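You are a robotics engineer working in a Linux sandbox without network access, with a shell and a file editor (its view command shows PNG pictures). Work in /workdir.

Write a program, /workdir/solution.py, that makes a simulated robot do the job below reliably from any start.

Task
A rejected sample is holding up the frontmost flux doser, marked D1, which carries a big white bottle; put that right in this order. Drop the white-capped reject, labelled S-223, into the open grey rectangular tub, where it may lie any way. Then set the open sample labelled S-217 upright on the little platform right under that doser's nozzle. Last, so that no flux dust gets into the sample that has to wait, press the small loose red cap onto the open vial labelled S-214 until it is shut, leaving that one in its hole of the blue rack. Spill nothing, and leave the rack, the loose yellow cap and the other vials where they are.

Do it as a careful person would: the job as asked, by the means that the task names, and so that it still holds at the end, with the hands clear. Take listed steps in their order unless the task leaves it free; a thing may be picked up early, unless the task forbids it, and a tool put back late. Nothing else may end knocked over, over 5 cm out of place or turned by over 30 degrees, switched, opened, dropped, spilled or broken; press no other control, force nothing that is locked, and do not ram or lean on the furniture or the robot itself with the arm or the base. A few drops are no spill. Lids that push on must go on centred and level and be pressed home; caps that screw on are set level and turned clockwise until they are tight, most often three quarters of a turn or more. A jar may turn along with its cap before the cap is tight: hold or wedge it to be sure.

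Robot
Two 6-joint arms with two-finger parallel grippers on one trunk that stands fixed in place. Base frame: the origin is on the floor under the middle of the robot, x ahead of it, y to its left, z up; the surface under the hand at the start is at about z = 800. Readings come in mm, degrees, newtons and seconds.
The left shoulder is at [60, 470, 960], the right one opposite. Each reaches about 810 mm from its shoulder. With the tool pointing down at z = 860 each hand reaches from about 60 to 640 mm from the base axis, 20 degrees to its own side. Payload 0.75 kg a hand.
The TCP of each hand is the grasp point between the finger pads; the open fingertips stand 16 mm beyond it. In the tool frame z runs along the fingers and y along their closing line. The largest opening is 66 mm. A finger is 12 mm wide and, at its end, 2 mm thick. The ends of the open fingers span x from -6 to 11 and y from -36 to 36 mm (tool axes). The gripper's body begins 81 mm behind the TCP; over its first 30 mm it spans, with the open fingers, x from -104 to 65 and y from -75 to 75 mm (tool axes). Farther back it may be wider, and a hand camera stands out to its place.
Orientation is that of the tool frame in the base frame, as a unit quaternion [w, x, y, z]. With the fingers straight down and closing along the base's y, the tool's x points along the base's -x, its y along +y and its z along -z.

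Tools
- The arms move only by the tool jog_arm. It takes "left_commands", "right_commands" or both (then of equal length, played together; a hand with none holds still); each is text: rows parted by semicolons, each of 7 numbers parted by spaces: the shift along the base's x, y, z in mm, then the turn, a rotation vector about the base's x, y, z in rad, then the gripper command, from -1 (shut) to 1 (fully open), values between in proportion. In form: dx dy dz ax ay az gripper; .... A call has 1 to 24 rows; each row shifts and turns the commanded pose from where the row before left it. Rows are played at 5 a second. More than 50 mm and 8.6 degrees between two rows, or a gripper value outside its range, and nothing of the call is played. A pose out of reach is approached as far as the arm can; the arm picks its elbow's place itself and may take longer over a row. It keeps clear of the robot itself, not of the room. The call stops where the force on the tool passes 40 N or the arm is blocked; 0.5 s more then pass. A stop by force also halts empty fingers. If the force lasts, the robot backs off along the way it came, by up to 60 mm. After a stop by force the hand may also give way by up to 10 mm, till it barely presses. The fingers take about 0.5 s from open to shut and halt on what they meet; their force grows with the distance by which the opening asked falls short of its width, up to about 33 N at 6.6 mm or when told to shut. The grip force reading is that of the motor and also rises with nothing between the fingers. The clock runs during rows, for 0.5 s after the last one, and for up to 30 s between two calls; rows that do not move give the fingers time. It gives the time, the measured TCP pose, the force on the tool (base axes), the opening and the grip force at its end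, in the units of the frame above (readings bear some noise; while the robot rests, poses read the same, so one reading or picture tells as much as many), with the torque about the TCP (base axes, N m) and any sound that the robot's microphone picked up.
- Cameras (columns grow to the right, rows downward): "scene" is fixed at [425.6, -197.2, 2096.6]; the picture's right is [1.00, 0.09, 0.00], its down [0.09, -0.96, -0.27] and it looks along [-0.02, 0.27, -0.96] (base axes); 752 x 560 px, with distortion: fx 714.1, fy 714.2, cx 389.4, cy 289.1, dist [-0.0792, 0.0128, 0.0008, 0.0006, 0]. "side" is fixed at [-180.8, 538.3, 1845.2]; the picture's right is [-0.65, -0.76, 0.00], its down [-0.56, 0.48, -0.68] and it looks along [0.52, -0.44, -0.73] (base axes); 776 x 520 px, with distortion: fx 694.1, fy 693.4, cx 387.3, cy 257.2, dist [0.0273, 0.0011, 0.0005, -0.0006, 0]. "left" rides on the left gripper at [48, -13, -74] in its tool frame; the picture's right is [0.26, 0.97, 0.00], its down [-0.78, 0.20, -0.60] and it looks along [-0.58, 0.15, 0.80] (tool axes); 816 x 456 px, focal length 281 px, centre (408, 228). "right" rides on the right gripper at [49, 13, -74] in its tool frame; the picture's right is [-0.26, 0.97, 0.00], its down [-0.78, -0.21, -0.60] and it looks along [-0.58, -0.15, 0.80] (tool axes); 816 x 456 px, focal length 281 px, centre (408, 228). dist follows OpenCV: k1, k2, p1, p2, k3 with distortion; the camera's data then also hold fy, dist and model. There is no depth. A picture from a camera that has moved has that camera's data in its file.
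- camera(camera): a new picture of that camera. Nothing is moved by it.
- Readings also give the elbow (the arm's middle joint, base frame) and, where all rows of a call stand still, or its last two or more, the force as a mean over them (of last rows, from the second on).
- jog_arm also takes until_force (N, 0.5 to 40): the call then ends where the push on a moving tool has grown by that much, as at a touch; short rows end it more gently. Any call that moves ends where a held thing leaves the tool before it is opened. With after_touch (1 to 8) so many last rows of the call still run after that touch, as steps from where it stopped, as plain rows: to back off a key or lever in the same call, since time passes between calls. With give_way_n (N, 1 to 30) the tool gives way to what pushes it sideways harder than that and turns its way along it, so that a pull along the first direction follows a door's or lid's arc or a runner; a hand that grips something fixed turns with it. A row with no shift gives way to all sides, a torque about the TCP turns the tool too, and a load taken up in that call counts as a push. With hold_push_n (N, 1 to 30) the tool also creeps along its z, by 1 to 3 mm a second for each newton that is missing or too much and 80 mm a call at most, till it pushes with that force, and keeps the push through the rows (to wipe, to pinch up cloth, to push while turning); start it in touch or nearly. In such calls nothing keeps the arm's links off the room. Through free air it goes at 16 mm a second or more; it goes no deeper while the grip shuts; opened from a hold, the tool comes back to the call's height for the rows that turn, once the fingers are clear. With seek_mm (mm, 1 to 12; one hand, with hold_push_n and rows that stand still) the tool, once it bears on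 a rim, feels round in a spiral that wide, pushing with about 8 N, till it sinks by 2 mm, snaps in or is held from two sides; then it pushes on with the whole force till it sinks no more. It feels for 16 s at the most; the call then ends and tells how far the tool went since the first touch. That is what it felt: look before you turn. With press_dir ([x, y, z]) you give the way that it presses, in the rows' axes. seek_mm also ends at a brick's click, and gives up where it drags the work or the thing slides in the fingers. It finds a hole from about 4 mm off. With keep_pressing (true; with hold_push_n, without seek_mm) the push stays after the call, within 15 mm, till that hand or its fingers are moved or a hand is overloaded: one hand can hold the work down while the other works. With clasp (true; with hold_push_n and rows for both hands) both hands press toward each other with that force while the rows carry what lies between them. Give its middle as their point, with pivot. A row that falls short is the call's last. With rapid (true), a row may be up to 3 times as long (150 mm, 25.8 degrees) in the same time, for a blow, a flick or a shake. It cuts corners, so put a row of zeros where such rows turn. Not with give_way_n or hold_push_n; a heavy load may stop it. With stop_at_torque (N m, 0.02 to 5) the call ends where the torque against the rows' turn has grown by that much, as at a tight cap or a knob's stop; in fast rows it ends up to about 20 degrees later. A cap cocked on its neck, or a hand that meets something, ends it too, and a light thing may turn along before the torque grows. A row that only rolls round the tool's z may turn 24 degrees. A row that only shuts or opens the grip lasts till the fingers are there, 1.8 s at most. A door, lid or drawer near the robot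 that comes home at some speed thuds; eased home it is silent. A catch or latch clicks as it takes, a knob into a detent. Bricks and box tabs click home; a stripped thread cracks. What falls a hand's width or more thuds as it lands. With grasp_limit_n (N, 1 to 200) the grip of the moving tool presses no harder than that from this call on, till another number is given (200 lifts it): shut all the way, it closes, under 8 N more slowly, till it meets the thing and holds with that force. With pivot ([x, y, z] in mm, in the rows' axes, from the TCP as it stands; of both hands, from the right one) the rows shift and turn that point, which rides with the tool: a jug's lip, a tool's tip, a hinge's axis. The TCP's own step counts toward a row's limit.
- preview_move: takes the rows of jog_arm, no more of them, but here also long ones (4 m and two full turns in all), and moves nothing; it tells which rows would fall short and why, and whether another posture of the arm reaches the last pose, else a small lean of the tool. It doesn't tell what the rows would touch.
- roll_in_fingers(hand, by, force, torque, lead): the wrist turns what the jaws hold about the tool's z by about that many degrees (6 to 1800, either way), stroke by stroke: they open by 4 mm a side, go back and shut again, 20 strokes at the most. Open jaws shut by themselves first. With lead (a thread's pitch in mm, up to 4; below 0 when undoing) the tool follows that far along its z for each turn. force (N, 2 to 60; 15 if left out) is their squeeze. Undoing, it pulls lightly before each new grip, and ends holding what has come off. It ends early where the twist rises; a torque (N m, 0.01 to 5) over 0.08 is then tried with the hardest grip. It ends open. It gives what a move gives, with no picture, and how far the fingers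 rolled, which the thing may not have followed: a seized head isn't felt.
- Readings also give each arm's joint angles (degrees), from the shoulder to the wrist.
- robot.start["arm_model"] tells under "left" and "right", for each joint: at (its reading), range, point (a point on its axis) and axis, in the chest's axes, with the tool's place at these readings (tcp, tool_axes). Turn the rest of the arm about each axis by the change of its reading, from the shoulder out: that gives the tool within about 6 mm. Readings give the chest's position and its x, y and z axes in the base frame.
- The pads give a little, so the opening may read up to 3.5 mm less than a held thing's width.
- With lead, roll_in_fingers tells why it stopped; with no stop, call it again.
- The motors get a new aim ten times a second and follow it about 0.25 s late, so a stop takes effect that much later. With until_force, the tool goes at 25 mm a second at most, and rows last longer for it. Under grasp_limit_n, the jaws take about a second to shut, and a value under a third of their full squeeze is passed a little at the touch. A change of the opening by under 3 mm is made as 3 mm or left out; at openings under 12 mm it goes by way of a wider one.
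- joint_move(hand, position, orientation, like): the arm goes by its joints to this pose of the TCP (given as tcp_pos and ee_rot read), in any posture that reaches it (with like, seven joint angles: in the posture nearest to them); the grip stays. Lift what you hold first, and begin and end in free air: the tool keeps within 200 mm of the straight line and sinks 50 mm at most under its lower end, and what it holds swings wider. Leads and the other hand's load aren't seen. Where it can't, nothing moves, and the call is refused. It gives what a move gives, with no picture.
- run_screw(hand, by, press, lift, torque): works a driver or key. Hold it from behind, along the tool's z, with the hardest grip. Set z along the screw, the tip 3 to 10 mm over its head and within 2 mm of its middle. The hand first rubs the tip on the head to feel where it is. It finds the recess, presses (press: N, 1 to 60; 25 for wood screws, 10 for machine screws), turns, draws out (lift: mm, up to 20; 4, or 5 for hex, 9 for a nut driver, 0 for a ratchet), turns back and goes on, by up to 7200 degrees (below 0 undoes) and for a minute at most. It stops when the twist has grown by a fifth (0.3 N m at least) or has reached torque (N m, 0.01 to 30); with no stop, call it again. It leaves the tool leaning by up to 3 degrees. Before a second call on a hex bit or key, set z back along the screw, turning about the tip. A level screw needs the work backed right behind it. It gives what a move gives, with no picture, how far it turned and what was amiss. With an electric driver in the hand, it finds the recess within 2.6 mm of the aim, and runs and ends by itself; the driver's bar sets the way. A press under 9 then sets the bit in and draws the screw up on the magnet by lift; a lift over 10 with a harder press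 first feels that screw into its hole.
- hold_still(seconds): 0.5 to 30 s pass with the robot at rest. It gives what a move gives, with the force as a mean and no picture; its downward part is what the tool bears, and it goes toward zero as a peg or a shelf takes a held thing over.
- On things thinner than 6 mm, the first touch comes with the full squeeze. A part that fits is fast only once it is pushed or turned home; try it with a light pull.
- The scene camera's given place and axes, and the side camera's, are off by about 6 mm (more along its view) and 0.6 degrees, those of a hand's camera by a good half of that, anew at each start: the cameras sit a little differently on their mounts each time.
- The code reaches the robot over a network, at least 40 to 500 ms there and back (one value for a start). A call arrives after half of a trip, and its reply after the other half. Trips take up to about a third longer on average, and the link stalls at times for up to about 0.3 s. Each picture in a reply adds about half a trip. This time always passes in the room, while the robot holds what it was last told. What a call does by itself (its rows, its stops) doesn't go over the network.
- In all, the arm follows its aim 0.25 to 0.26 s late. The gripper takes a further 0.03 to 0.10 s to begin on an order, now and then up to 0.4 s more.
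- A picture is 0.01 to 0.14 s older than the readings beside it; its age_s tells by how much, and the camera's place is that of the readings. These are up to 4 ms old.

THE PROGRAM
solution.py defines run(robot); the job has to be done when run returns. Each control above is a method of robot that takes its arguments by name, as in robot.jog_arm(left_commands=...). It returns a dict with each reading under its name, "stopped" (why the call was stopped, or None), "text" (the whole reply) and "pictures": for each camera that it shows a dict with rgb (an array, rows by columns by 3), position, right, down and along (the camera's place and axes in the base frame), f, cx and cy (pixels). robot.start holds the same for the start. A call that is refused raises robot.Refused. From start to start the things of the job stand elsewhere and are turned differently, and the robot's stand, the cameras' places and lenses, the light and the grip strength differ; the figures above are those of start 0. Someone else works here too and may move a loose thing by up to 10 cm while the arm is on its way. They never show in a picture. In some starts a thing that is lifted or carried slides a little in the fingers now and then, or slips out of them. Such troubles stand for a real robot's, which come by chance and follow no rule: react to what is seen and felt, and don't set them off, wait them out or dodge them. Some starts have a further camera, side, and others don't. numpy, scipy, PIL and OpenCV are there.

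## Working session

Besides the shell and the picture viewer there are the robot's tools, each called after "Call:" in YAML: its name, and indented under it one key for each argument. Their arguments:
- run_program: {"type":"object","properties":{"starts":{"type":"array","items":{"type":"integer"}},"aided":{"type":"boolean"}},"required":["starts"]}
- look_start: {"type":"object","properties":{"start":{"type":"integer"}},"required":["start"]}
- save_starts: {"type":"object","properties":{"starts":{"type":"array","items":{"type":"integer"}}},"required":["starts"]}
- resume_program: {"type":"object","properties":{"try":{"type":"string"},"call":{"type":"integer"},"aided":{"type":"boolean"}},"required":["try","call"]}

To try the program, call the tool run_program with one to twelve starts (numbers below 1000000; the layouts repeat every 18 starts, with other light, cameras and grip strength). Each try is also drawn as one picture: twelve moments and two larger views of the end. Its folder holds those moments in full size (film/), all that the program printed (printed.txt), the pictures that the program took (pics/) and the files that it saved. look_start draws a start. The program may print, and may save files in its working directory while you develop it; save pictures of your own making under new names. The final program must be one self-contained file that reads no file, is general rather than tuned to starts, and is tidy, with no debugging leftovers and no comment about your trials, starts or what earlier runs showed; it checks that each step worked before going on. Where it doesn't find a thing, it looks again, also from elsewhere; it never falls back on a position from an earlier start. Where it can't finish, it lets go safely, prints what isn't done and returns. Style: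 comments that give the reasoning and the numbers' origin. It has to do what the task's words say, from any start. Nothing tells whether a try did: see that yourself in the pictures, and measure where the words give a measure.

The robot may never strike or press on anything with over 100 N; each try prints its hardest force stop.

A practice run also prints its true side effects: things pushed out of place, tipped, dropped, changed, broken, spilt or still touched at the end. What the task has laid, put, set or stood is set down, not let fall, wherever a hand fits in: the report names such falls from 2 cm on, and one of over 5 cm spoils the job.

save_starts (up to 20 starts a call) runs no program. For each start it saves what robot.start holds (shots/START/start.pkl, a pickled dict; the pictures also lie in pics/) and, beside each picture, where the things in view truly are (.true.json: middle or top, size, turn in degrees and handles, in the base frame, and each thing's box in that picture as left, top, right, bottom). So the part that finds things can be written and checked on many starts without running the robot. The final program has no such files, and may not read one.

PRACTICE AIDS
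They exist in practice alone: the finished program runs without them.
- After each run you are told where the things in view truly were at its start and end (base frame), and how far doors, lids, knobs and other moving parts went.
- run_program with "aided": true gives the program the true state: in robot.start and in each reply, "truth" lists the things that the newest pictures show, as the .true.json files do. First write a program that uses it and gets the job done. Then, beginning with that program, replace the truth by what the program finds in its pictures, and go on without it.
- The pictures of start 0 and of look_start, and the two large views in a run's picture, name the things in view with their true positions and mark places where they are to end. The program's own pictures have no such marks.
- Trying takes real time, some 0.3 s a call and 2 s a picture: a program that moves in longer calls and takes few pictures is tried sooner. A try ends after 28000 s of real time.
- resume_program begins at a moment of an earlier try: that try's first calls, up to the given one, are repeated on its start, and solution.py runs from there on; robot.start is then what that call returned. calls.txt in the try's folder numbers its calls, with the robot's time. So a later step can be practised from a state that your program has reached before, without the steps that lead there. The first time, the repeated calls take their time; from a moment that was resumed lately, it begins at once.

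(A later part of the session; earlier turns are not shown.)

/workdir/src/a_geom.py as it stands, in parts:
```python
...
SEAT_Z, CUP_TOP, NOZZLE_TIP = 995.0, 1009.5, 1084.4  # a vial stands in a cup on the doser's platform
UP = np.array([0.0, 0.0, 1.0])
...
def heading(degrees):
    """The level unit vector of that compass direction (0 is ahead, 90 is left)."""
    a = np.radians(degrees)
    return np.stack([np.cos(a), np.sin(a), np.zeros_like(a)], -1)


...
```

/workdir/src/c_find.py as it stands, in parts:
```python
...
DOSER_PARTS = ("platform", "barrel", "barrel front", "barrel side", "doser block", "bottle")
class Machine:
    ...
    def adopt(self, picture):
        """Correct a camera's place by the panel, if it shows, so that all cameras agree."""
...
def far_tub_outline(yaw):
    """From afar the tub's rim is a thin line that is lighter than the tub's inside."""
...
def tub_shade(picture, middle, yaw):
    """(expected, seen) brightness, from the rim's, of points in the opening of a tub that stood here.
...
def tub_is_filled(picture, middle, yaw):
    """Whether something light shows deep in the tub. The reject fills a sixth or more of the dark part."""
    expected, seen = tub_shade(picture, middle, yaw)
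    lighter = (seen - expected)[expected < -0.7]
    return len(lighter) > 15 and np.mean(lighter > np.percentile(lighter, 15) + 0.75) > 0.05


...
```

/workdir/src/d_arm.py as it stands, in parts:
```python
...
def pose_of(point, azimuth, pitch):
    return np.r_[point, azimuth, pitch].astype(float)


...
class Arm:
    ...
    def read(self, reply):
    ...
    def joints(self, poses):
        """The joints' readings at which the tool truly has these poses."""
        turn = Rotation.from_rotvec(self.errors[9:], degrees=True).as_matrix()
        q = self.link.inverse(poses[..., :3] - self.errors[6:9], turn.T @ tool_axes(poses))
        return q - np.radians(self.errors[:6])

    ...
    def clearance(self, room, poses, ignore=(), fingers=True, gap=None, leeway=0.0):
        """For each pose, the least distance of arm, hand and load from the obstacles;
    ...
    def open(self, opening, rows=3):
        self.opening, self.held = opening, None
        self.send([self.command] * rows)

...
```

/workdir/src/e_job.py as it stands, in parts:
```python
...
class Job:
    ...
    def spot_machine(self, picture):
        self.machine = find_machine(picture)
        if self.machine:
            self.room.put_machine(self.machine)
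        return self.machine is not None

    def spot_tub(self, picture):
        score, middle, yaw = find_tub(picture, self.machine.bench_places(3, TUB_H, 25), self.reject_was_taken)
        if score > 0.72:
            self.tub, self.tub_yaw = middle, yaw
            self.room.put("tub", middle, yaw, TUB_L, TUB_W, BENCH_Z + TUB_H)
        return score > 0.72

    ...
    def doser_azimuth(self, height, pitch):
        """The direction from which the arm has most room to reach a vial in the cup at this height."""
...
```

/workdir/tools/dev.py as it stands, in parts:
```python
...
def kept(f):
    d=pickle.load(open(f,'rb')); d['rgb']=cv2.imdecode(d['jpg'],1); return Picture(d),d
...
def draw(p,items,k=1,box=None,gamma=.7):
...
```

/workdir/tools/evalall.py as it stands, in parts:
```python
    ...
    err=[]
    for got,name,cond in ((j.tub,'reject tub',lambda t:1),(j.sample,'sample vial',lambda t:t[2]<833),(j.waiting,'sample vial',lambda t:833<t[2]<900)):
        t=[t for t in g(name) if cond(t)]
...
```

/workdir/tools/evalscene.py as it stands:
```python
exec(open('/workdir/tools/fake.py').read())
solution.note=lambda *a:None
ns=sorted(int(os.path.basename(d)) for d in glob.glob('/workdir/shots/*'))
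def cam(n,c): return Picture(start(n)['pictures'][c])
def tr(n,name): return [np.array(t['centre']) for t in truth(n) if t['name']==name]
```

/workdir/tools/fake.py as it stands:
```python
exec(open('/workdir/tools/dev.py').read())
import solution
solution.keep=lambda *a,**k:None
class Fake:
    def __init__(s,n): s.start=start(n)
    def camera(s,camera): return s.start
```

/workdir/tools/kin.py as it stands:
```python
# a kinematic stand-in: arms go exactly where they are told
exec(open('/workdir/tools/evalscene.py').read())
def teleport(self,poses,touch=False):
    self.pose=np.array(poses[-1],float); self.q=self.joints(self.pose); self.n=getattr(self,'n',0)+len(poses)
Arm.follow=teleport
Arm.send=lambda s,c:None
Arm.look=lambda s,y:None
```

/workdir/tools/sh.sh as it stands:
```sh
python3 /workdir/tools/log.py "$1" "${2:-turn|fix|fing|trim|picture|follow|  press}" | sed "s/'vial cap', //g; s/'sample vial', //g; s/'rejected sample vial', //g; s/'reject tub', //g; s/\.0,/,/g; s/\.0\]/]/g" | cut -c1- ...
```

```bash
cd /workdir; for n in 7215 9016 10813 12603 14409 16211; do echo "== $n"; grep -E "PROBE|AGAIN|stopped|REFUSED|thud|fallen|peek|sight S-223|missing \['S-223|  low|picture.*look" runs/031_start$n/notes.txt | sed -E "s/ +/ /g; s/ tub \[.*//; s/survey: //; s/ [0-9]+\.[0-9]0 [0-9]+\.[0-9]0$//; s/array//g; s/'[a-z ]+', //g; s/\.0([],])/\1/g" | cut -c1-100 | awk '{k=$0; sub(/^ ?[0-9]+ /,"",k); if(k!=p) print; p=k}' | head -24 | tr '\n' '|'; echo; done
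```

```text
== 7215
 38 PROBE slip S-223| 44 AGAIN S-223 is not in the fingers| 59 missing ['S-223 in the tub']| 72 picture 8 look_for| 72 missing ['S-223 in the tub']| 79 picture 9 look_for| 79 missing ['S-223 in the tub']| 86 picture 10 look_for| 86 missing ['S-223 in the tub']| 99 picture 11 look_for| 99 missing ['S-223 in the tub']|105 picture 12 look_for|105 missing ['S-223 in the tub']|112 picture 13 look_for|112 missing ['S-223 in the tub']|120 fallen None|120 missing ['S-223 on the bench']|120 fallen (([301.5, 116.9, 818.3]), ([0., 1., 0.]))|120 fallen plan 23.75 [ 301.5 83.9 821. -102. 75. ]|145 picture 17 take_fallen|145 sight S-223 0.17 [ -6.6 -28.5 6. ] reach 30|145 AGAIN S-223 is not seen where it was|151 missing ['S-223 in the tub']|165 picture 20 look_for|
== 9016
 42 PROBE slip S-223| 44 !! heard: thud| 49 AGAIN S-223 is not in the fingers| 58 missing ['S-223 in the tub']| 72 picture 9 look_for| 72 missing ['S-223 in the tub']| 79 picture 10 look_for| 79 missing ['S-223 in the tub']| 87 picture 11 look_for| 87 missing ['S-223 in the tub']|100 picture 12 look_for|100 missing ['S-223 in the tub']|106 picture 13 look_for|106 missing ['S-223 in the tub']|114 picture 14 look_for|114 missing ['S-223 in the tub']|123 fallen (([701.8, 297.1, 864.6]), ([0., 0., 1.]))|123 fallen plan -8.27 [701.8 297.1 859.6 -10. 60. ]|
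== 10813
 50 PROBE slip S-223| 52 !! heard: thud| 57 AGAIN S-223 is not in the fingers| 64 missing ['S-223 in the tub']| 80 picture 9 look_for| 80 missing ['S-223 in the tub']| 87 picture 10 look_for| 87 missing ['S-223 in the tub']| 95 picture 11 look_for| 95 missing ['S-223 in the tub']|108 picture 12 look_for|108 missing ['S-223 in the tub']|116 picture 13 look_for|116 missing ['S-223 in the tub']|123 picture 14 look_for|123 missing ['S-223 in the tub']|132 fallen (([285.4, -56.5, 818.3]), ([ 0.2, -1. , 0. ]))|132 fallen plan -10.86 [279.7 -24. 821. -80. 75. ]|
== 12603
 38 PROBE at [ 522.3 127.2 1041.9 -20.8 43.9]| 38 PROBE slip S-223| 40 !! heard: thud| 44 AGAIN S-223 is not in the fingers| 52 missing ['S-223 in the tub']| 68 picture 9 look_for| 68 missing ['S-223 in the tub']| 73 picture 10 look_for| 73 missing ['S-223 in the tub']| 80 picture 11 look_for| 80 missing ['S-223 in the tub']| 92 picture 12 look_for| 92 missing ['S-223 in the tub']| 99 picture 13 look_for| 99 missing ['S-223 in the tub']|106 picture 14 look_for|106 missing ['S-223 in the tub']|114 fallen None|114 missing ['S-223 on the bench']|114 fallen (([701.4, 579.2, 818.3]), ([0.9, 0.5, 0. ]))|114 fallen plan 19.40 [672.8 562.7 821. 18. 75. ]|131 stopped stopped in row 4 (left hand): the force on the tool passed its limit at 48 N (the readin|131 AGAIN stopped in row 4 (left hand): the force on the tool passed its limit at 48 N (the readings|133 missing ['S-223 in the tub']|
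== 14409
 37 PROBE at [ 478.1 155.5 1029.8 -32.3 59.2]| 37 PROBE slip S-223| 39 !! heard: thud| 44 AGAIN S-223 is not in the fingers| 49 missing ['S-223 in the tub']| 64 picture 8 look_for| 64 missing ['S-223 in the tub']| 70 picture 9 look_for| 70 missing ['S-223 in the tub']| 76 picture 10 look_for| 76 missing ['S-223 in the tub']| 88 picture 11 look_for| 88 missing ['S-223 in the tub']| 94 picture 12 look_for| 94 missing ['S-223 in the tub']|101 picture 13 look_for|101 missing ['S-223 in the tub']|108 fallen (([356.2, 195.5, 818.3]), ([-1. , 0.2, 0. ]))|108 fallen plan 32.27 [388.7 189.8 821. 2. 90. ]|123 picture 16 take_fallen|123 sight S-223 0.49 [-1.2 -2.5 27.9] reach 28|123 AGAIN S-223 is not seen where it was|129 missing ['S-223 in the tub']|144 picture 19 look_for|
== 16211
 40 PROBE at [ 437.9 183.1 1020.9 -58. 69.3]| 40 PROBE slip S-223| 42 !! heard: thud| 46 AGAIN S-223 is not in the fingers| 51 missing ['S-223 in the tub']| 68 picture 8 look_for| 68 missing ['S-223 in the tub']| 74 picture 9 look_for| 74 missing ['S-223 in the tub']| 82 picture 10 look_for| 82 missing ['S-223 in the tub']| 94 picture 11 look_for| 94 missing ['S-223 in the tub']|100 picture 12 look_for|100 missing ['S-223 in the tub']|106 picture 13 look_for|106 missing ['S-223 in the tub']|113 fallen (([370. , 164.7, 818.3]), ([-0.5, -0.9, 0. ]))|113 fallen plan 11.20 [ 386.5 193.3 821. -108. 90. ]|129 picture 16 take_fallen|129 sight S-223 0.55 [ -4.1 -19.8 -32.8] reach 30|129 AGAIN S-223 is not seen where it was|134 missing ['S-223 in the tub']|149 picture 19 look_for|
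```

```bash
cd /workdir; for n in 12603 14409 16211; do echo "== $n"; grep -E "PROBE|AGAIN|stopped|REFUSED|thud|fallen |peek|sight S-223|missing \[\]|  low|truth moved" runs/031_start$n/notes.txt | sed -E "s/ +/ /g; s/ tub \[.*//; s/survey: //; s/ [0-9]+\.[0-9]0 [0-9]+\.[0-9]0$//; s/array//g; s/'[a-z ]+', //g; s/\.0([],])/\1/g; s/stopped in row//; s/the force on the tool passed its limit//" | cut -c1-80 | awk '$1>128' | head -32 | tr '\n' '|'; echo; done; cd /tmp/w; cat > t6.py <<'E'
exec(open('/workdir/tools/evalscene.py').read())
ims=[]
for n,k in ((14409,16),(16211,16)):
    p,d=kept(glob.glob('/workdir/runs/031_start%d/k%03d_*'%(n,k))[0])
    ims.append(draw(p,[],1,(128,0,688,456)))
cv2.imwrite('/workdir/view/a.png',np.hstack(ims))
E
python3 t6.py
```

```text
== 12603
131 stopped  4 (left hand):  at 48 N (the readings are from after the stop); the|131 AGAIN  4 (left hand):  at 48 N (the readings are from after the stop); the c|192 missing []|192 fallen None|192 fallen (([699.9, 582.3, 818.3]), ([0.8, 0.6, 0. ]))|192 missing []|192 fallen plan 16.04 [674.6 561.1 821. 28. 75. ]|208 stopped  4 (left hand):  at 64 N (the readings are from after the stop); the|208 AGAIN  4 (left hand):  at 64 N (the readings are from after the stop); the c|262 missing []|270 missing []|292 PROBE slip S-217|295 AGAIN stopped|344 AGAIN S-217 has turned in the fingers|348 missing []|385 stopped  14 (left hand):  at 40 N (the readings are from after the stop); th|414 missing []|560 AGAIN the cap lies askew|568 missing []|677 AGAIN the cap lies askew|685 missing []|
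== 14409
190 missing []|190 fallen (([355.9, 195.3, 818.3]), ([-1. , 0.2, 0. ]))|190 missing []|190 fallen plan 31.94 [388.4 189.5 821. 2. 90. ]|206 sight S-223 0.50 [ 4.2 -1.7 -3.8] reach 42|206 AGAIN S-223 is not seen where it was|274 missing []|274 fallen (([357.4, 195.2, 818.3]), ([-1. , 0.2, 0. ]))|274 missing []|274 fallen plan 32.89 [389.9 189.5 821. 2. 90. ]|290 sight S-223 0.47 [ 2.9 -1.5 -4.8] reach 51|290 AGAIN S-223 is not seen where it was|358 missing []|358 fallen (([356.1, 195.4, 818.3]), ([-1. , 0.2, 0. ]))|358 missing []|358 fallen plan 30.70 [388.6 189.7 821. 2. 90. ]|373 sight S-223 0.54 [-1. -3. 21.4] reach 59|376 sight S-223 0.51 [-1. -0.4 1.5] reach 7|384 AGAIN S-223 is not in the fingers|451 missing []|451 fallen (([353. , 185.5, 818.3]), ([-1., 0., 0.]))|451 missing []|451 fallen plan 24.89 [386. 185.5 821. 0. 90. ]|464 sight S-223 0.88 [ 5.2 -0.3 -20.8] reach 27|467 sight S-223 0.86 [-0.1 0.2 -1.3] reach 8|485 peek -0.08|485 AGAIN the tub is not seen under the hand|
== 16211
129 sight S-223 0.55 [ -4.1 -19.8 -32.8] reach 30|129 AGAIN S-223 is not seen where it was|193 missing []|193 fallen (([368.9, 164.9, 818.3]), ([-0.5, -0.9, 0. ]))|193 missing []|193 fallen plan 12.27 [ 385.4 193.5 821. -108. 90. ]|209 sight S-223 0.54 [ -3.5 -21.1 -33.7] reach 43|213 sight S-223 0.62 [ 2. 4.7 18. ] reach 8|215 stopped  5 (left hand):  at 52 N (the readings are from after the stop); the|217 truth moved rejected sample vial [402, 173, 816] [410, 173, 816] 86|227 AGAIN the tub is not seen where it was|232 missing []|241 AGAIN the tub is not seen where it was|246 missing []|260 peek -0.12|260 AGAIN the tub is not seen under the hand|269 missing []|282 peek -0.11|284 low ([436, 84, 962], 85) ([446, 63, 856], 0)|285 truth moved rejected sample vial [436, 84, 962]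 [454, 54, 840] 132|294 missing []|294 missing []|356 missing []|
```

View /workdir/view/a.png

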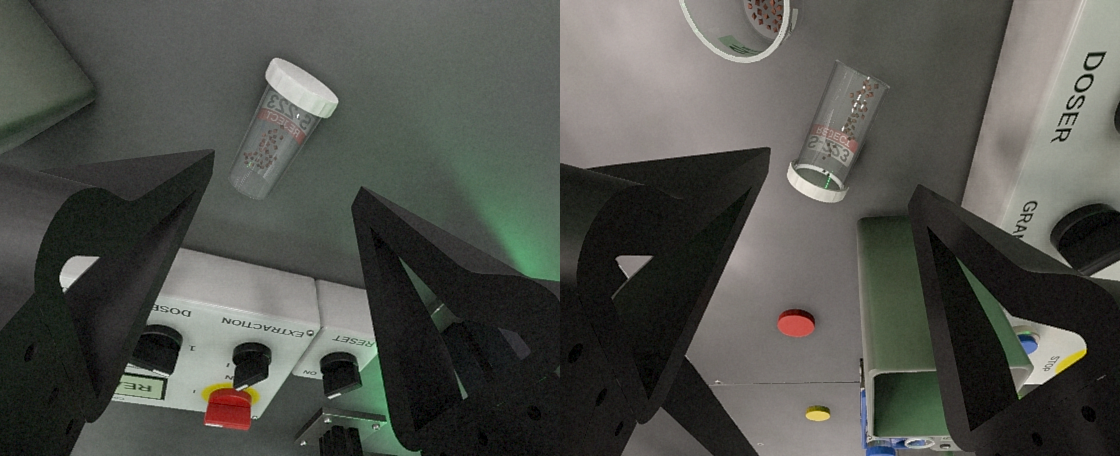

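```bash
cd /workdir; awk '$1>420' runs/031_start12603/notes.txt | grep -vE "turn|fix|fing|trim|picture|follow|  press|survey" | sed "s/'vial cap', //g; s/'sample vial', //g; s/\.0,/,/g; s/\.0\]/]/g; s/ \+/ /g" | cut -c1-110 | head -60
```

```text
423 sight the rack 0.84 [ 8.1 -7.6 -0.8] reach 60
423 cap plan 27.73 [ 347.5 -166.2 818.4 90. 65. ]
430 sight the red cap 0.85 [-3.2 0. -0.3] reach 16
433 OUTLIER [ 0.7 -8.3 1.4]
433 sight the red cap 1.00 [-0.5 0.5 -1.2] reach 8
445 OUTLIER [0.6 6.9 1.8]
445 sight the red cap 0.96 [-0.4 -0. -0.6] reach 7
448 cap in hand [-0.3 -0.1 12. ] F [ 1. 0.6 -0.7]
451 rack plan 34.47 [ 538.4 -265.5 877.4 44.9 66.1]
455 sight S-214 0.97 [4.3 0. 1. ] reach 16
458 sight S-214 0.73 [ 0.3 -0.2 -0.8] reach 7
458 gauge 0.75 top [-2.6 -0.9 2.6] lean -0.73
458 held [-1.2 -0.5 11.8] 66.28
458 cap gauge ([550, -270, 896], 1)
474 settled ([551, -270, 876], 1) ([546, -272, 835], 0)
476 down [4.2 2.9 1.7] ([552, -268, 871], 1) ([546, -272, 835], 0)
492 settled ([551, -273, 877], 2) ([546, -272, 835], 0)
495 down [ 3.3 -0.1 0.1] ([551, -271, 870], 1) ([546, -272, 835], 0)
511 settled ([547, -271, 876], 2) ([546, -272, 835], 0)
513 down [ 0.3 -0.5 3.3] ([548, -272, 873], 1) ([546, -272, 835], 0)
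529 settled ([547, -271, 875], 1) ([546, -272, 835], 0)
531 down [-1.3 0.4 0.8] ([546, -270, 871], 1) ([546, -272, 835], 0)
547 settled ([548, -271, 876], 1) ([546, -272, 835], 0)
549 down [ 1.1 1.3 -0.2] ([549, -270, 870], 1) ([546, -272, 835], 0)
552 cap lies 0.58 [ 6.2 7.2 -4.4] ([549, -270, 869], 11)
560 AGAIN the cap lies askew 49.90 35.50
568 rack plan 38.38 [ 538. -265.2 877.5 44.9 66.2]
574 sight S-214 0.92 [0.2 0.5 0.2] reach 8
577 sight S-214 0.86 [-0.4 -0.3 0.9] reach 7
577 gauge 0.73 top [-2.2 -0.1 -2.5] lean 10.42
577 held [ 4.1 -0.1 8.3] 55.73
577 cap gauge ([549, -271, 901], 11)
594 settled ([551, -270, 883], 4) ([546, -272, 835], 0)
597 down [ 5.5 -2.7 3.6] ([551, -275, 875], 4) ([546, -272, 835], 0)
613 settled ([547, -270, 880], 5) ([546, -272, 835], 0)
615 down [ 1.7 -2.1 0.9] ([548, -275, 873], 4) ([546, -272, 835], 0)
631 settled ([543, -269, 877], 4) ([546, -271, 835], 0)
633 down [-1.2 3. 0.4] ([545, -269, 872], 4) ([546, -271, 835], 0)
649 settled ([544, -271, 878], 4) ([545, -271, 835], 0)
651 down [-0.6 -1.5 -0.5] ([545, -274, 871], 4) ([545, -271, 835], 0)
663 settled ([542, -271, 877], 4) ([545, -271, 835], 0)
665 down [-0.8 -1.3 -1. ] ([545, -274, 870], 4) ([545, -271, 835], 0)
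669 cap lies 0.52 [-2.4 -2.2 1.6] ([545, -274, 869], 12)
677 AGAIN the cap lies askew 49.90 35.60
685 rack plan 37.32 [ 536.7 -268.5 876.8 44.9 55.7]
690 sight S-214 0.83 [-1.1 0.2 0. ] reach 11
693 sight S-214 0.79 [-0.4 0.3 -0.2] reach 7
693 gauge 0.65 top [-3.8 -0.7 3.2] lean -7.63
693 gauge 0.74 top [-1.9 -1.3 0.4] lean -3.65
693 held [ 1.5 -1.1 11.9] 56.79
693 cap gauge ([546, -275, 901], 8)
706 settled ([544, -273, 881], 7) ([546, -272, 835], 0)
708 down [0.8 0.3 0.3] ([544, -273, 874], 7) ([546, -272, 835], 0)
712 cap lies 0.92 [-0.8 1.5 0.5] ([545, -271, 866], 0)
722 !! heard: snap
727 cap lies 0.94 [ 0. 0.5 -0.9] ([546, -272, 865], 0)
```

```bash
cd /workdir; awk '$1>455 && $1<552' runs/031_start12603/notes.txt | grep -E "trim|follow" | sed -E "s/ +/ /g; s/follow right \[[^]]*\]/F/; s/ F \[.*//; s/trim 3 err//" | tr '\n' '|'; echo; echo; for d in runs/029_* runs/027_*; do echo -n "${d:14}: "; awk '/rack plan/{f=1} /cap lies/{f=0} f&&/trim/{n++} f&&/ down /{d++} END{printf "%d trims %d downs; ", n, d}' $d/notes.txt; done
```

```text
458 F err [ 2. 0.6 -0.1]|460 F err [4.5 2.1 1.4]|464  [6. 1.5 1. ]|467  [4.8 0.9 0.7]|471  [ 4. -0.3 -0.3]|474  [ 3.5 0.6 -0.2]|476 F err [4.2 2.8 1.7]|479 F err [6.6 0.1 2.8]|482  [5.8 2. 0.6]|485  [3.7 2. 1.1]|489  [4.7 2.3 0.8]|492  [5.9 0.4 1.2]|495 F err [6.1 1.8 1.2]|497 F err [4. 0.8 2.4]|500  [5.3 0.3 1.4]|504  [5. 1.6 0.9]|507  [5.1 1.7 1.3]|511  [4.8 1.5 0.5]|513 F err [5.4 1.4 4.5]|515 F err [ 2.6 0.2 -0.2]|518  [3.7 0.8 0.2]|522  [3.9 1.5 1.3]|525  [5. 1.1 1.5]|529  [5.2 1.8 2. ]|531 F err [4.2 2. 4.3]|533 F err [ 2.4 -0.1 0.8]|536  [3.5 1.7 2.1]|540  [5.2 2.3 2.9]|543  [4.4 1.5 2.4]|547  [5.1 1.4 3.3]|549 F err [5.6 3.1 3.8]|

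13445: 1 trims 1 downs; 40014: 0 trims 1 downs; 41348: 9 trims 2 downs; 42015: 0 trims 1 downs; 43349: 0 trims 1 downs; 44016: 4 trims 1 downs; 45350: 3 trims 1 downs; 46017: 3 trims 1 downs; 48018: 0 trims 1 downs; 101: 4 trims 2 downs; 11230: 4 trims 1 downs; 13445: 0 trims 0 downs; 15660: 0 trims 1 downs; 17875: 4 trims 1 downs; 31090: 2 trims 1 downs; 43301: 1 trims 1 downs; 5503: 3 trims 1 downs; 55516: 0 trims 1 downs; 67731: 0 trims 1 downs; 7718: 2 trims 2 downs; 9105: 0 trims 1 downs; 
```

```bash
cd /workdir; for n in 12603 14409; do grep -E "follow right|stopped" runs/031_start$n/notes.txt | awk '$1<460' | sed -E "s/ +/ /g; s/follow right \[ ?([0-9]+)[^ ]* ([-0-9]+)[^]]*\]/(\1,\2)/; s/ F \[.*//; s/stopped.*/STOP/; s/err //" | tr '\n' '|'; echo; echo; done
```

```text
 6 (230,-520) [1.9 0.3 0.8]| 92 (240,-280) [ 0.1 -0.6 0.4]| 99 (240,-90) [-0.9 0.1 -1. ]|106 (330,-170) [ 1.4 0.2 -0.7]|114 (230,-520) [ 1.1 0.2 -1.3]|131 STOP|131 AGAIN STOP|172 (240,-280) [ 2.2 -0.9 -1.7]|178 (240,-90) [-1. -0.7 -1.2]|185 (330,-170) [ 2.4 -1.2 -0.4]|192 (230,-520) [ 2.9 0.3 -3.3]|208 STOP|208 AGAIN STOP|250 (240,-280) [ 3.4 -0.3 -1.3]|256 (240,-90) [-2.5 1.2 0.5]|262 (330,-170) [ 4.2 -3.5 0.5]|270 (230,-520) [ 4.7 -0.1 -6.1]|295 AGAIN STOP|385 STOP|423 (538,-265) [-1.6 7.9 1.3]|430 (347,-166) [7.6 4.1 4.1]|433 (347,-166) [3.9 2.1 2.3]|435 (347,-166) [ 6. -2.4 1.3]|444 (347,-166) [ 3.5 -0.9 3.6]|451 (347,-166) [-0. -7.7 -5.4]|455 (536,-267) [-1.7 0.1 -2.2]|458 (536,-267) [ 2. 0.6 -0.1]|

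 6 (230,-520) [1.9 0.4 0.3]| 88 (240,-280) [0.1 0.5 1.5]| 94 (240,-90) [ 0.6 -1.2 -1.5]|101 (330,-170) [-1.1 -0.2 -1.6]|108 (230,-520) [ 0.1 -0.6 1.3]|169 (240,-280) [-0.7 0.5 0.3]|175 (240,-90) [ 0.1 0.5 -1.5]|182 (330,-170) [ 0.4 0.2 -0.8]|190 (230,-520) [0.3 0.2 1.1]|254 (240,-280) [ 0.3 -1. 1.3]|260 (240,-90) [-0.9 0.2 -2.5]|266 (330,-170) [-0.1 0.8 -0.6]|274 (230,-520) [-0.3 0.2 0.6]|338 (240,-280) [ 0. 0.2 -0.3]|344 (240,-90) [-0.2 -0.1 -1.8]|350 (330,-170) [ 0.2 -0.2 0.9]|358 (230,-520) [-0.1 0.8 0.9]|433 (240,-280) [ 1.1 -0.3 0.8]|438 (240,-90) [-0.8 0.1 -1.6]|444 (330,-170) [ 1.1 -0.2 -0.5]|451 (230,-520) [ 0.4 0.9 -1.2]|
```

```bash
cd /workdir; awk '$1>286 && $1<412' runs/031_start12603/notes.txt | grep -vE "turn|fix|fing|trim|picture|survey|sight D1" | sed -E "s/'sample vial', //g; s/\.0([],])/\1/g; s/ +/ /g; s/follow left//; s/ gap.*//" | cut -c1-120 | head -44; python3 - <<'E'
import glob,re,numpy as np
for d in sorted(glob.glob('runs/02[79]_*')):
    F=[np.linalg.norm(np.array(m.group(1).split(),float)) for l in open(d+'/notes.txt') for m in [re.search(r"follow left.* F \[([^\]]*)\]",l)] if m]
    print(round(max(F)),end=' ')
E
```

```text
287  [393.5 77.9 848. -20. 25. ] err [ 0.7 -0.5 0.3] F [-5.6 11.5 6.1]
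292  [395.1 76.9 860.8 -19.9 24.7] err [-0.4 -0.4 1.1] F [ 6.4 -14.5 -10.1]
292 PROBE slip S-217
295 AGAIN stopped 29.90 66.10
295 doser plan 31.36 [ 697.6 224.4 1043. 19.9 24.8]
301  [ 632.6 200.8 1064.3 19.9 24.8] err [-0.9 0.5 -3.2] F [-21.7 17.6 -5.6]
304  [ 656.1 209.3 1064.3 19.9 24.8] err [ 0. 0.9 -1.6] F [-23.8 17.9 -6.1]
304 gauge 0.25 top [ 2.7 -1.5 -7. ] lean -2.78
304 gauge 0.77 top [13.8 -0.4 2.7] lean -0.45
304 held [-1.4 -0.1 1.9] 24.97
304 miss [-43.7 -14.6 6.6] ([661, 204, 1032], 0)
317  [ 656.9 209.6 1077.5 19.9 25. ] err [ 0.5 -0.1 -1.3] F [-26. 18.9 -8.1]
317 gauge 0.74 top [ 1.3 0.1 -1.8] lean -0.25
317 held [-1.2 0.2 1.7] 25.04
317 miss [-41.8 -15.4 19.4] ([662, 203, 1045], 0)
320  [ 698.2 224.2 1077.6 19.9 25. ] err [ 0.4 0.3 -1. ] F [-24.5 16. -5.8]
320 gauge 0.80 top [-17.6 6.6 20.3] lean -7.04
320 held [-13.7 5.1 14.9] 32.08
320 miss [20. 12.2 26.2] ([703, 218, 1046], 0)
325  [ 642.2 198.6 1074.3 19.9 32.1] err [-0.4 -0.1 -1.3] F [ 29.3 -21.3 5.6]
325 gauge 0.80 top [-9.7 0.4 24.9] lean 3.16
325 held [-13. 2.6 24. ] 31.13
325 miss [-35.1 -14.7 14.3] ([643, 192, 1042], 7)
327  [ 634.4 198.5 1079.3 19.9 31.1] err [1.1 0.2 0.4] F [ 29.6 -21.2 6.6]
327 gauge 0.83 top [-8.7 0.7 13.1] lean -3.96
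327 held [-14.1 1.5 25.4] 32.32
327 miss [-38.2 -15.1 21.2] ([636, 191, 1049], 7)
327 set down [394.7 174.6 863.7 20. 32.3]
334  [394.7 174.6 888.7 20. 32.3] err [-1. 0.5 -1.6] F [ 0.3 -2.5 5.2]
337  [394.7 174.6 855.7 20. 32.3] err [ 2.4 -5.1 6.7] F [-6.5 13.3 8.9]
344  [394.7 174.6 918.7 20. 32.3] err [ 0.6 -1.9 2.3] F [-1.1 2.3 -8.7]
348  [ 230. 520. 1150. 0. 90.] err [-0.9 0.6 1.8] F [ -7.4 -2.4 -12.6]
348 side plan 68.00 [388.3 165.4 848. -5. 25. ]
358  [334.7 170.1 930.9 -5. 50. ] err [-0.7 -1.3 0.4] F [-6.3 11.8 0.3]
358 sight S-217 0.91 [-1.2 2.1 -0. ] reach 16
361  [388.3 165.4 903. -5. 25. ] err [ 1.1 0.4 -1.1] F [ 1.2 -3.6 6.4]
361 sight S-217 0.77 [ 0.6 0.3 -0.8] reach 15
364  [388.3 165.4 848. -5. 25. ] err [ 0.7 -0.2 0.6] F [-4.2 10. 6.8]
370  [388.3 165.4 903. -5. 25. ] err [ 0.2 0.1 -0.5] F [ -0.7 -1.8 -10.3]
370 doser plan 31.60 [ 697.6 224.4 1043. 19.9 25.2]
375  [ 632.5 200.8 1064.6 19.9 25.2] err [-1.4 -0.5 -6.9] F [-21.2 18.5 -5.8]
378  [ 656. 209.3 1064.6 19.9 25.2] err [ 0.4 1.2 -3.6] F [-24.2 19. -5.7]
378 gauge 0.76 top [ 2.8 -1.2 -3.3] lean -0.81
378 held [-13.4 -0.2 -3.1] 25.42
22 35 12 26 21 30 22 34 28 27 33 29 33 25 27 36 25 24 24 24 23 
```

```bash
cd /workdir; python3 - <<'E'
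import glob,re,numpy as np,collections
R=collections.defaultdict(list)
for d in sorted(glob.glob('runs/0[123]*')):
    if d<'runs/018': continue
    try: L=open(d+'/notes.txt').readlines()
    except: continue
    F=[(np.linalg.norm(np.array(m.group(2).split(),float)),m.group(1)) for l in L for m in [re.search(r"follow left \[([^\]]*)\].* F \[([^\]]*)\]",l)] if m]
    if len(F)>6:
        n=int(d.split('start')[1]); f,p=max(F); p=np.array(p.split(),float)
        R[n%18].append((round(f),n,p))
for k in sorted(R): print(k,[r[0] for r in R[k]],max(R[k],key=lambda r:r[0])[2].round())
E
cd /tmp/w; cat > t7.py <<'E'
exec(open('/workdir/tools/kin.py').read())
for n in (3,16,13,14):
    j=Job(Fake(n)); a=j.left; seat=j.machine.origin+UP*(SEAT_Z+48); print(n,j.machine.origin.round(),a.link.upper,a.link.fore,a.link.hand,'chosen',j.doser_azimuth(48,25))
    for az in range(0,36,5):
        P=np.array([pose_of(seat-heading(az)*b+UP*u,az,25) for b,u in ((4,0),(4,21),(50,21))])
        print('  ',az,a.clearance(j.room,P,DOSER_PARTS,fingers=False).round(),np.degrees(a.joints(P))[:,2].round(),end='')
    print()
E
python3 t7.py
```

```text
0 [26, 26, 25] [ 695.  314. 1064.   25.   25.]
1 [21, 22, 21] [ 355.  102. 1007.  -12.   90.]
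2 [27, 28, 27] [ 773.  470. 1064.   25.   25.]
3 [35, 36, 36, 37] [ 634.  198. 1079.   20.   31.]
4 [32, 34, 30, 28, 33] [442. -83. 987. -85.  45.]
5 [26, 26, 25] [ 697.  308. 1064.   25.   25.]
6 [24, 24, 24] [ 314.   52. 1007.  -80.   90.]
7 [36, 35] [ 707.  215. 1039.   20.   25.]
8 [23, 23, 24] [ 224.  -12. 1007.  -33.   90.]
9 [24, 31] [388.  37. 951. -73.  90.]
10 [32, 33, 33] [ 746.  363. 1040.   25.   25.]
11 [22, 22, 37] [426.  84. 980. -67.  90.]
12 [19, 23, 24, 23] [ 641.  294. 1065.   24.   25.]
13 [30, 34, 32, 32] [ 690.  212. 1063.   20.   25.]
14 [34, 33, 32, 33, 33] [ 698.  224. 1027.   20.   26.]
15 [29, 30, 27, 29, 24, 24] [ 273.  -16. 1007.  -88.   90.]
16 [31, 35, 30, 31] [ 767.  319. 1037.   22.   25.]
17 [29, 33] [ 715.  220. 1065.   20.   25.]
3 [707. 195.   0.] 305.8809899290899 299.97416555430243 199.80913392535385 chosen 15.11797506351201
   0 [-8. -8.  2.] [44. 40. 57.]   5 [ 1.  3. 14.] [39. 35. 52.]   10 [10. 14. 13.] [33. 28. 46.]   15 [15. 20. 25.] [24. 18. 39.]   20 [-57. -64.  40.] [ 7.  0. 28.]   25 [-64. -64. -56.] [0. 0. 8.]   30 [-64. -64. -64.] [0. 0. 0.]   35 [-64. -64. -64.] [0. 0. 0.]
16 [761. 320.   0.] 305.83794728581347 300.0386808396544 199.802602585652 chosen 19.907805238834946
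   0 [ 7. 12. 19.] [43. 40. 59.]   5 [18. 26. 14.] [41. 37. 56.]   10 [30. 36. 14.] [37. 33. 52.]   15 [42. 47. 26.] [31. 27. 47.]   20 [54. 51. 40.] [24. 17. 41.]   25 [-55. -64.  55.] [ 9.  0. 32.]   30 [-64. -64.  66.] [ 0.  0. 19.]   35 [-64. -64. -64.] [0. 0. 0.]
13 [708. 230.   0.] 305.8809899290899 300.069142032299 199.70573351809406 chosen 19.70507610012415
   0 [-2. -2.  8.] [51. 48. 63.]   5 [ 9. 11. 14.] [47. 44. 59.]   10 [19. 22. 14.] [43. 39. 54.]   15 [27. 34. 26.] [37. 33. 48.]   20 [35. 37. 41.] [29. 23. 41.]   25 [ 35. -64.  55.] [16.  0. 31.]   30 [-64. -64. -51.] [ 0.  0. 13.]   35 [-64. -64. -64.] [0. 0. 0.]
14 [714. 223.   0.] 305.8809899290899 300.00569994585106 199.80513006427037 chosen 19.43749539380474
   0 [-1. -2.  9.] [47. 44. 60.]   5 [ 8. 12. 13.] [43. 39. 56.]   10 [18. 23. 15.] [38. 34. 51.]   15 [26. 31. 27.] [31. 26. 44.]   20 [ 33. -51.  42.] [21. 13. 36.]   25 [-64. -64.  56.] [ 0.  0. 23.]   30 [-64. -64. -64.] [0. 0. 0.]   35 [-64. -64. -64.] [0. 0. 0.]
```

```bash
cd /workdir; awk '$1>245 && $1<266' runs/031_start12603/notes.txt | grep -E "picture|survey" | cut -c1-100; cd /tmp/w; cat > t8.py <<'E'
exec(open('/workdir/tools/evalscene.py').read())
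F=sorted(glob.glob('/workdir/runs/031_start12603/k*'))
import re
L=[l for l in open('/workdir/runs/031_start12603/notes.txt') if 'picture' in l and 245<float(l.split()[0])<263]
k=int(L[-1].split()[2]); p,d=kept(F[k-1]); j=Job(Fake(0)); j.spot_machine(kept(F[0])[0]); j.machine.adopt(p); j.reject_was_taken=True
print(j.spot_tub(p),j.tub,j.tub_yaw,tub_is_filled(p,j.tub,j.tub_yaw),p.pos)
cv2.imwrite('/workdir/view/a.png',draw(p,[j.tub+far_tub_outline(j.tub_yaw).points],1))
E
python3 t8.py
```

```text
250   picture 34 look_for
250 survey: missing ['S-223 in the tub'] tub [346.1 -64.9 912. ] 123.50 sample [397.2  76.6 862. ] c
256   picture 35 look_for
256 survey: missing ['S-223 in the tub'] tub [352.1 -69.9 912. ] 123.50 sample [397.2  76.6 862. ] c
262   picture 36 look_for
262 survey: missing [] tub [347.1 -64.9 912. ] 123.50 sample [397.2  76.6 862. ] cap [ 347.4 -163.4 
True [347.1 -64.9 912. ] 123.5 True [ 287.4 -165.2 1148. ]
```

View /workdir/view/a.png

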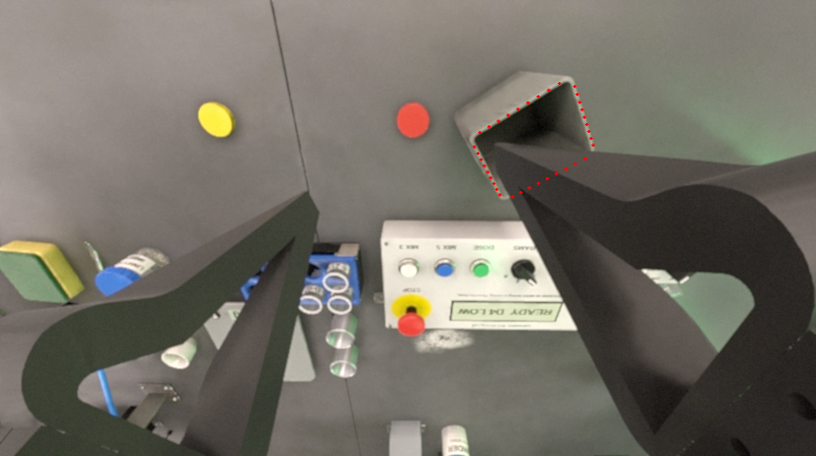

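```bash
cd /tmp/w; cat > t9.py <<'E'
exec(open('/workdir/tools/evalscene.py').read())
import re
def stats(p,tub,yaw):
    e,s=tub_shade(p,tub,yaw); m=e<-0.7; l=(s-e)[m]; use=l>np.percentile(l,15)+.75
    return '%d %.2f top %.2f'%(m.sum(),use.mean(),np.percentile(s[m],95))
for r in sorted(glob.glob('/workdir/runs/02[79]_*'))+['/workdir/runs/030_start5414','/workdir/runs/031_start16211']:
    F=sorted(glob.glob(r+'/k*')); N=open(r+'/notes.txt').readlines()
    i=[i for i,l in enumerate(N) if ' low ' in l]
    if not i: continue
    k=None
    for l in N[i[-1]:]:
        if 'picture' in l: k=int(l.split()[2])
        if 'survey' in l and 'S-223' not in l: break
    m=re.search(r"\] tub \[([^\]]*)\] (\S+)",l); p,d=kept(F[k-1]); tub=np.array(m.group(1).split(),float)
    if 'tcp' in d: j=Job(Fake(0)); j.spot_machine(kept(F[4 if '5414' in r else 0])[0]); j.reject_was_taken=True; j.machine.adopt(p); j.spot_tub(p); print('hand',stats(p,j.tub,j.tub_yaw),end=' | ')
    else: print(r[-5:],stats(p,tub,float(m.group(2))),end=' | ')
F=sorted(glob.glob('/workdir/runs/031_start12603/k*'))
p,d=kept(F[35]); j=Job(Fake(0)); j.spot_machine(kept(F[0])[0]); j.machine.adopt(p); j.reject_was_taken=True; j.spot_tub(p); print('FALSE',stats(p,j.tub,j.tub_yaw))
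E
python3 t9.py
```

```text
rt101 72 0.32 top 0.17 | 11230 72 0.35 top 0.26 | 15660 72 0.31 top 0.21 | 17875 81 0.28 top 0.17 | 31090 72 0.28 top 0.17 | 43301 80 0.28 top 0.18 | t5503 90 0.24 top 0.21 | 55516 90 0.28 top 0.34 | 67731 100 0.21 top 0.36 | t7718 72 0.29 top -0.17 | t9105 81 0.27 top 0.31 | 13445 100 0.21 top 0.28 | 40014 81 0.26 top 0.21 | 41348 72 0.29 top 0.26 | 42015 81 0.35 top 0.26 | 43349 80 0.30 top 0.26 | 44016 90 0.30 top 0.42 | 45350 81 0.30 top 0.26 | 46017 72 0.36 top 0.04 | 48018 80 0.31 top 0.36 | Traceback (most recent call last):
  File "/tmp/w/t9.py", line 14, in <module>
    m=re.search(r"\] tub \[([^\]]*)\] (\S+)",l); p,d=kept(F[k-1]); tub=np.array(m.group(1).split(),float)
                                                                                ^^^^^^^
AttributeError: 'NoneType' object has no attribute 'group'
```

```bash
cd /workdir && ls -la src tools && wc -l src/*.py && cat src/a_geom.py
```

```text
src:
total 116
drwxr-xr-x  2 agent agent  4096 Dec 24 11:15 .
drwxr-xr-x 10 agent agent  4096 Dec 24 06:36 ..
-rw-r--r--  1 agent agent  1798 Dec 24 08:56 a_geom.py
-rw-r--r--  1 agent agent 14441 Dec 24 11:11 b_see.py
-rw-r--r--  1 agent agent 14713 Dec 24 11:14 c_find.py
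-rw-r--r--  1 agent agent 28906 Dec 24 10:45 d_arm.py
-rw-r--r--  1 agent agent 30327 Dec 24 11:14 e_job.py
-rw-r--r--  1 agent agent  1827 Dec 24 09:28 z_debug.py
-rw-r--r--  1 agent agent  3350 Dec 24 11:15 z_probe.py

tools:
total 43608
drwxr-xr-x  2 agent agent     4096 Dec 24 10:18 .
drwxr-xr-x 10 agent agent     4096 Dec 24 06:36 ..
-rw-r--r--  1 agent agent     3383 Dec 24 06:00 ba.py
-rw-r--r--  1 agent agent      304 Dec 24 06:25 build.py
-rw-r--r--  1 agent agent     1010 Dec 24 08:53 calseat.py
-rw-r--r--  1 agent agent 44549364 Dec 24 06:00 cams.pkl
-rw-r--r--  1 agent agent     1117 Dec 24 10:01 common.py
-rw-r--r--  1 agent agent     1292 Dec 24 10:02 crop.py
-rw-r--r--  1 agent agent      867 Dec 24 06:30 dev.py
-rw-r--r--  1 agent agent      891 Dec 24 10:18 evalall.py
-rw-r--r--  1 agent agent      286 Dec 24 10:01 evalscene.py
-rw-r--r--  1 agent agent      185 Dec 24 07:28 fake.py
-rw-r--r--  1 agent agent     4492 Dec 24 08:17 fitcup.py
-rw-r--r--  1 agent agent     2665 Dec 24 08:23 fitfinger.py
-rw-r--r--  1 agent agent     1330 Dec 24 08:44 fittub.py
-rw-r--r--  1 agent agent     1194 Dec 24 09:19 getfix.py
-rw-r--r--  1 agent agent      327 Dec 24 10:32 kin.py
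-rw-r--r--  1 agent agent      413 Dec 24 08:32 log.py
-rw-r--r--  1 agent agent     3083 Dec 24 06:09 manh.py
-rw-r--r--  1 agent agent      824 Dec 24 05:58 mont.py
-rw-r--r--  1 agent agent     1693 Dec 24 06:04 pnp.py
-rwxr-xr-x  1 agent agent      230 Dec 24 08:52 sh.sh
-rw-r--r--  1 agent agent      793 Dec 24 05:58 summ.py
-rw-r--r--  1 agent agent      397 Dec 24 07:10 trimlog.py
-rw-r--r--  1 agent agent     1513 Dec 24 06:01 wire.py
   56 src/a_geom.py
  270 src/b_see.py
  291 src/c_find.py
  561 src/d_arm.py
  609 src/e_job.py
   33 src/z_debug.py
   68 src/z_probe.py
 1888 total
import numpy as np
import cv2
from scipy.sparse.csgraph import dijkstra
from scipy.spatial.transform import Rotation

# ---------------------------------------------------------------------------
# Sizes of the things, in mm. Heights are above the floor.
# ---------------------------------------------------------------------------
BENCH_Z = 800.0
VIAL_R, VIAL_H = 15.5, 62.0
CAP_R, CAP_H, CAP_LID = 18.3, 7.8, 2.6  # lid: how far a shut cap's top lies over the vial's rim
TUB_L, TUB_W, TUB_H = 85.0, 70.0, 112.0
RACK_L, RACK_W, RACK_H, RACK_PITCH, RACK_FLOOR = 174.0, 86.0, 43.0, 42.0, 4.0
SEAT_Z, CUP_TOP, NOZZLE_TIP = 995.0, 1009.5, 1084.4  # a vial stands in a cup on the doser's platform

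UP = np.array([0.0, 0.0, 1.0])


def about(axis, angle):
    """Rotation matrices about x, y or z (0, 1, 2) for one angle or an array of angles."""
    angle = np.asarray(angle, float)
    i, j = (axis + 1) % 3, (axis + 2) % 3
    m = np.zeros(angle.shape + (3, 3))
    m[..., axis, axis] = 1
    m[..., i, i] = m[..., j, j] = np.cos(angle)
    m[..., j, i] = np.sin(angle)
    m[..., i, j] = -np.sin(angle)
    return m


def heading(degrees):
    """The level unit vector of that compass direction (0 is ahead, 90 is left)."""
    a = np.radians(degrees)
    return np.stack([np.cos(a), np.sin(a), np.zeros_like(a)], -1)


def bearing(vector):
    return float(np.degrees(np.arctan2(vector[1], vector[0])))


def at_height(point, z):
    return np.array([point[0], point[1], z], float)


def apart(a, b):
    """Distance on the level."""
    return float(np.hypot(a[0] - b[0], a[1] - b[1]))


def grid(*axes):
    return np.stack(np.meshgrid(*axes, indexing="ij"), -1).reshape(-1, len(axes)).astype(float)


def span(half, step):
    n = int(half / step)
    return np.arange(-n, n + 1) * float(step)
```

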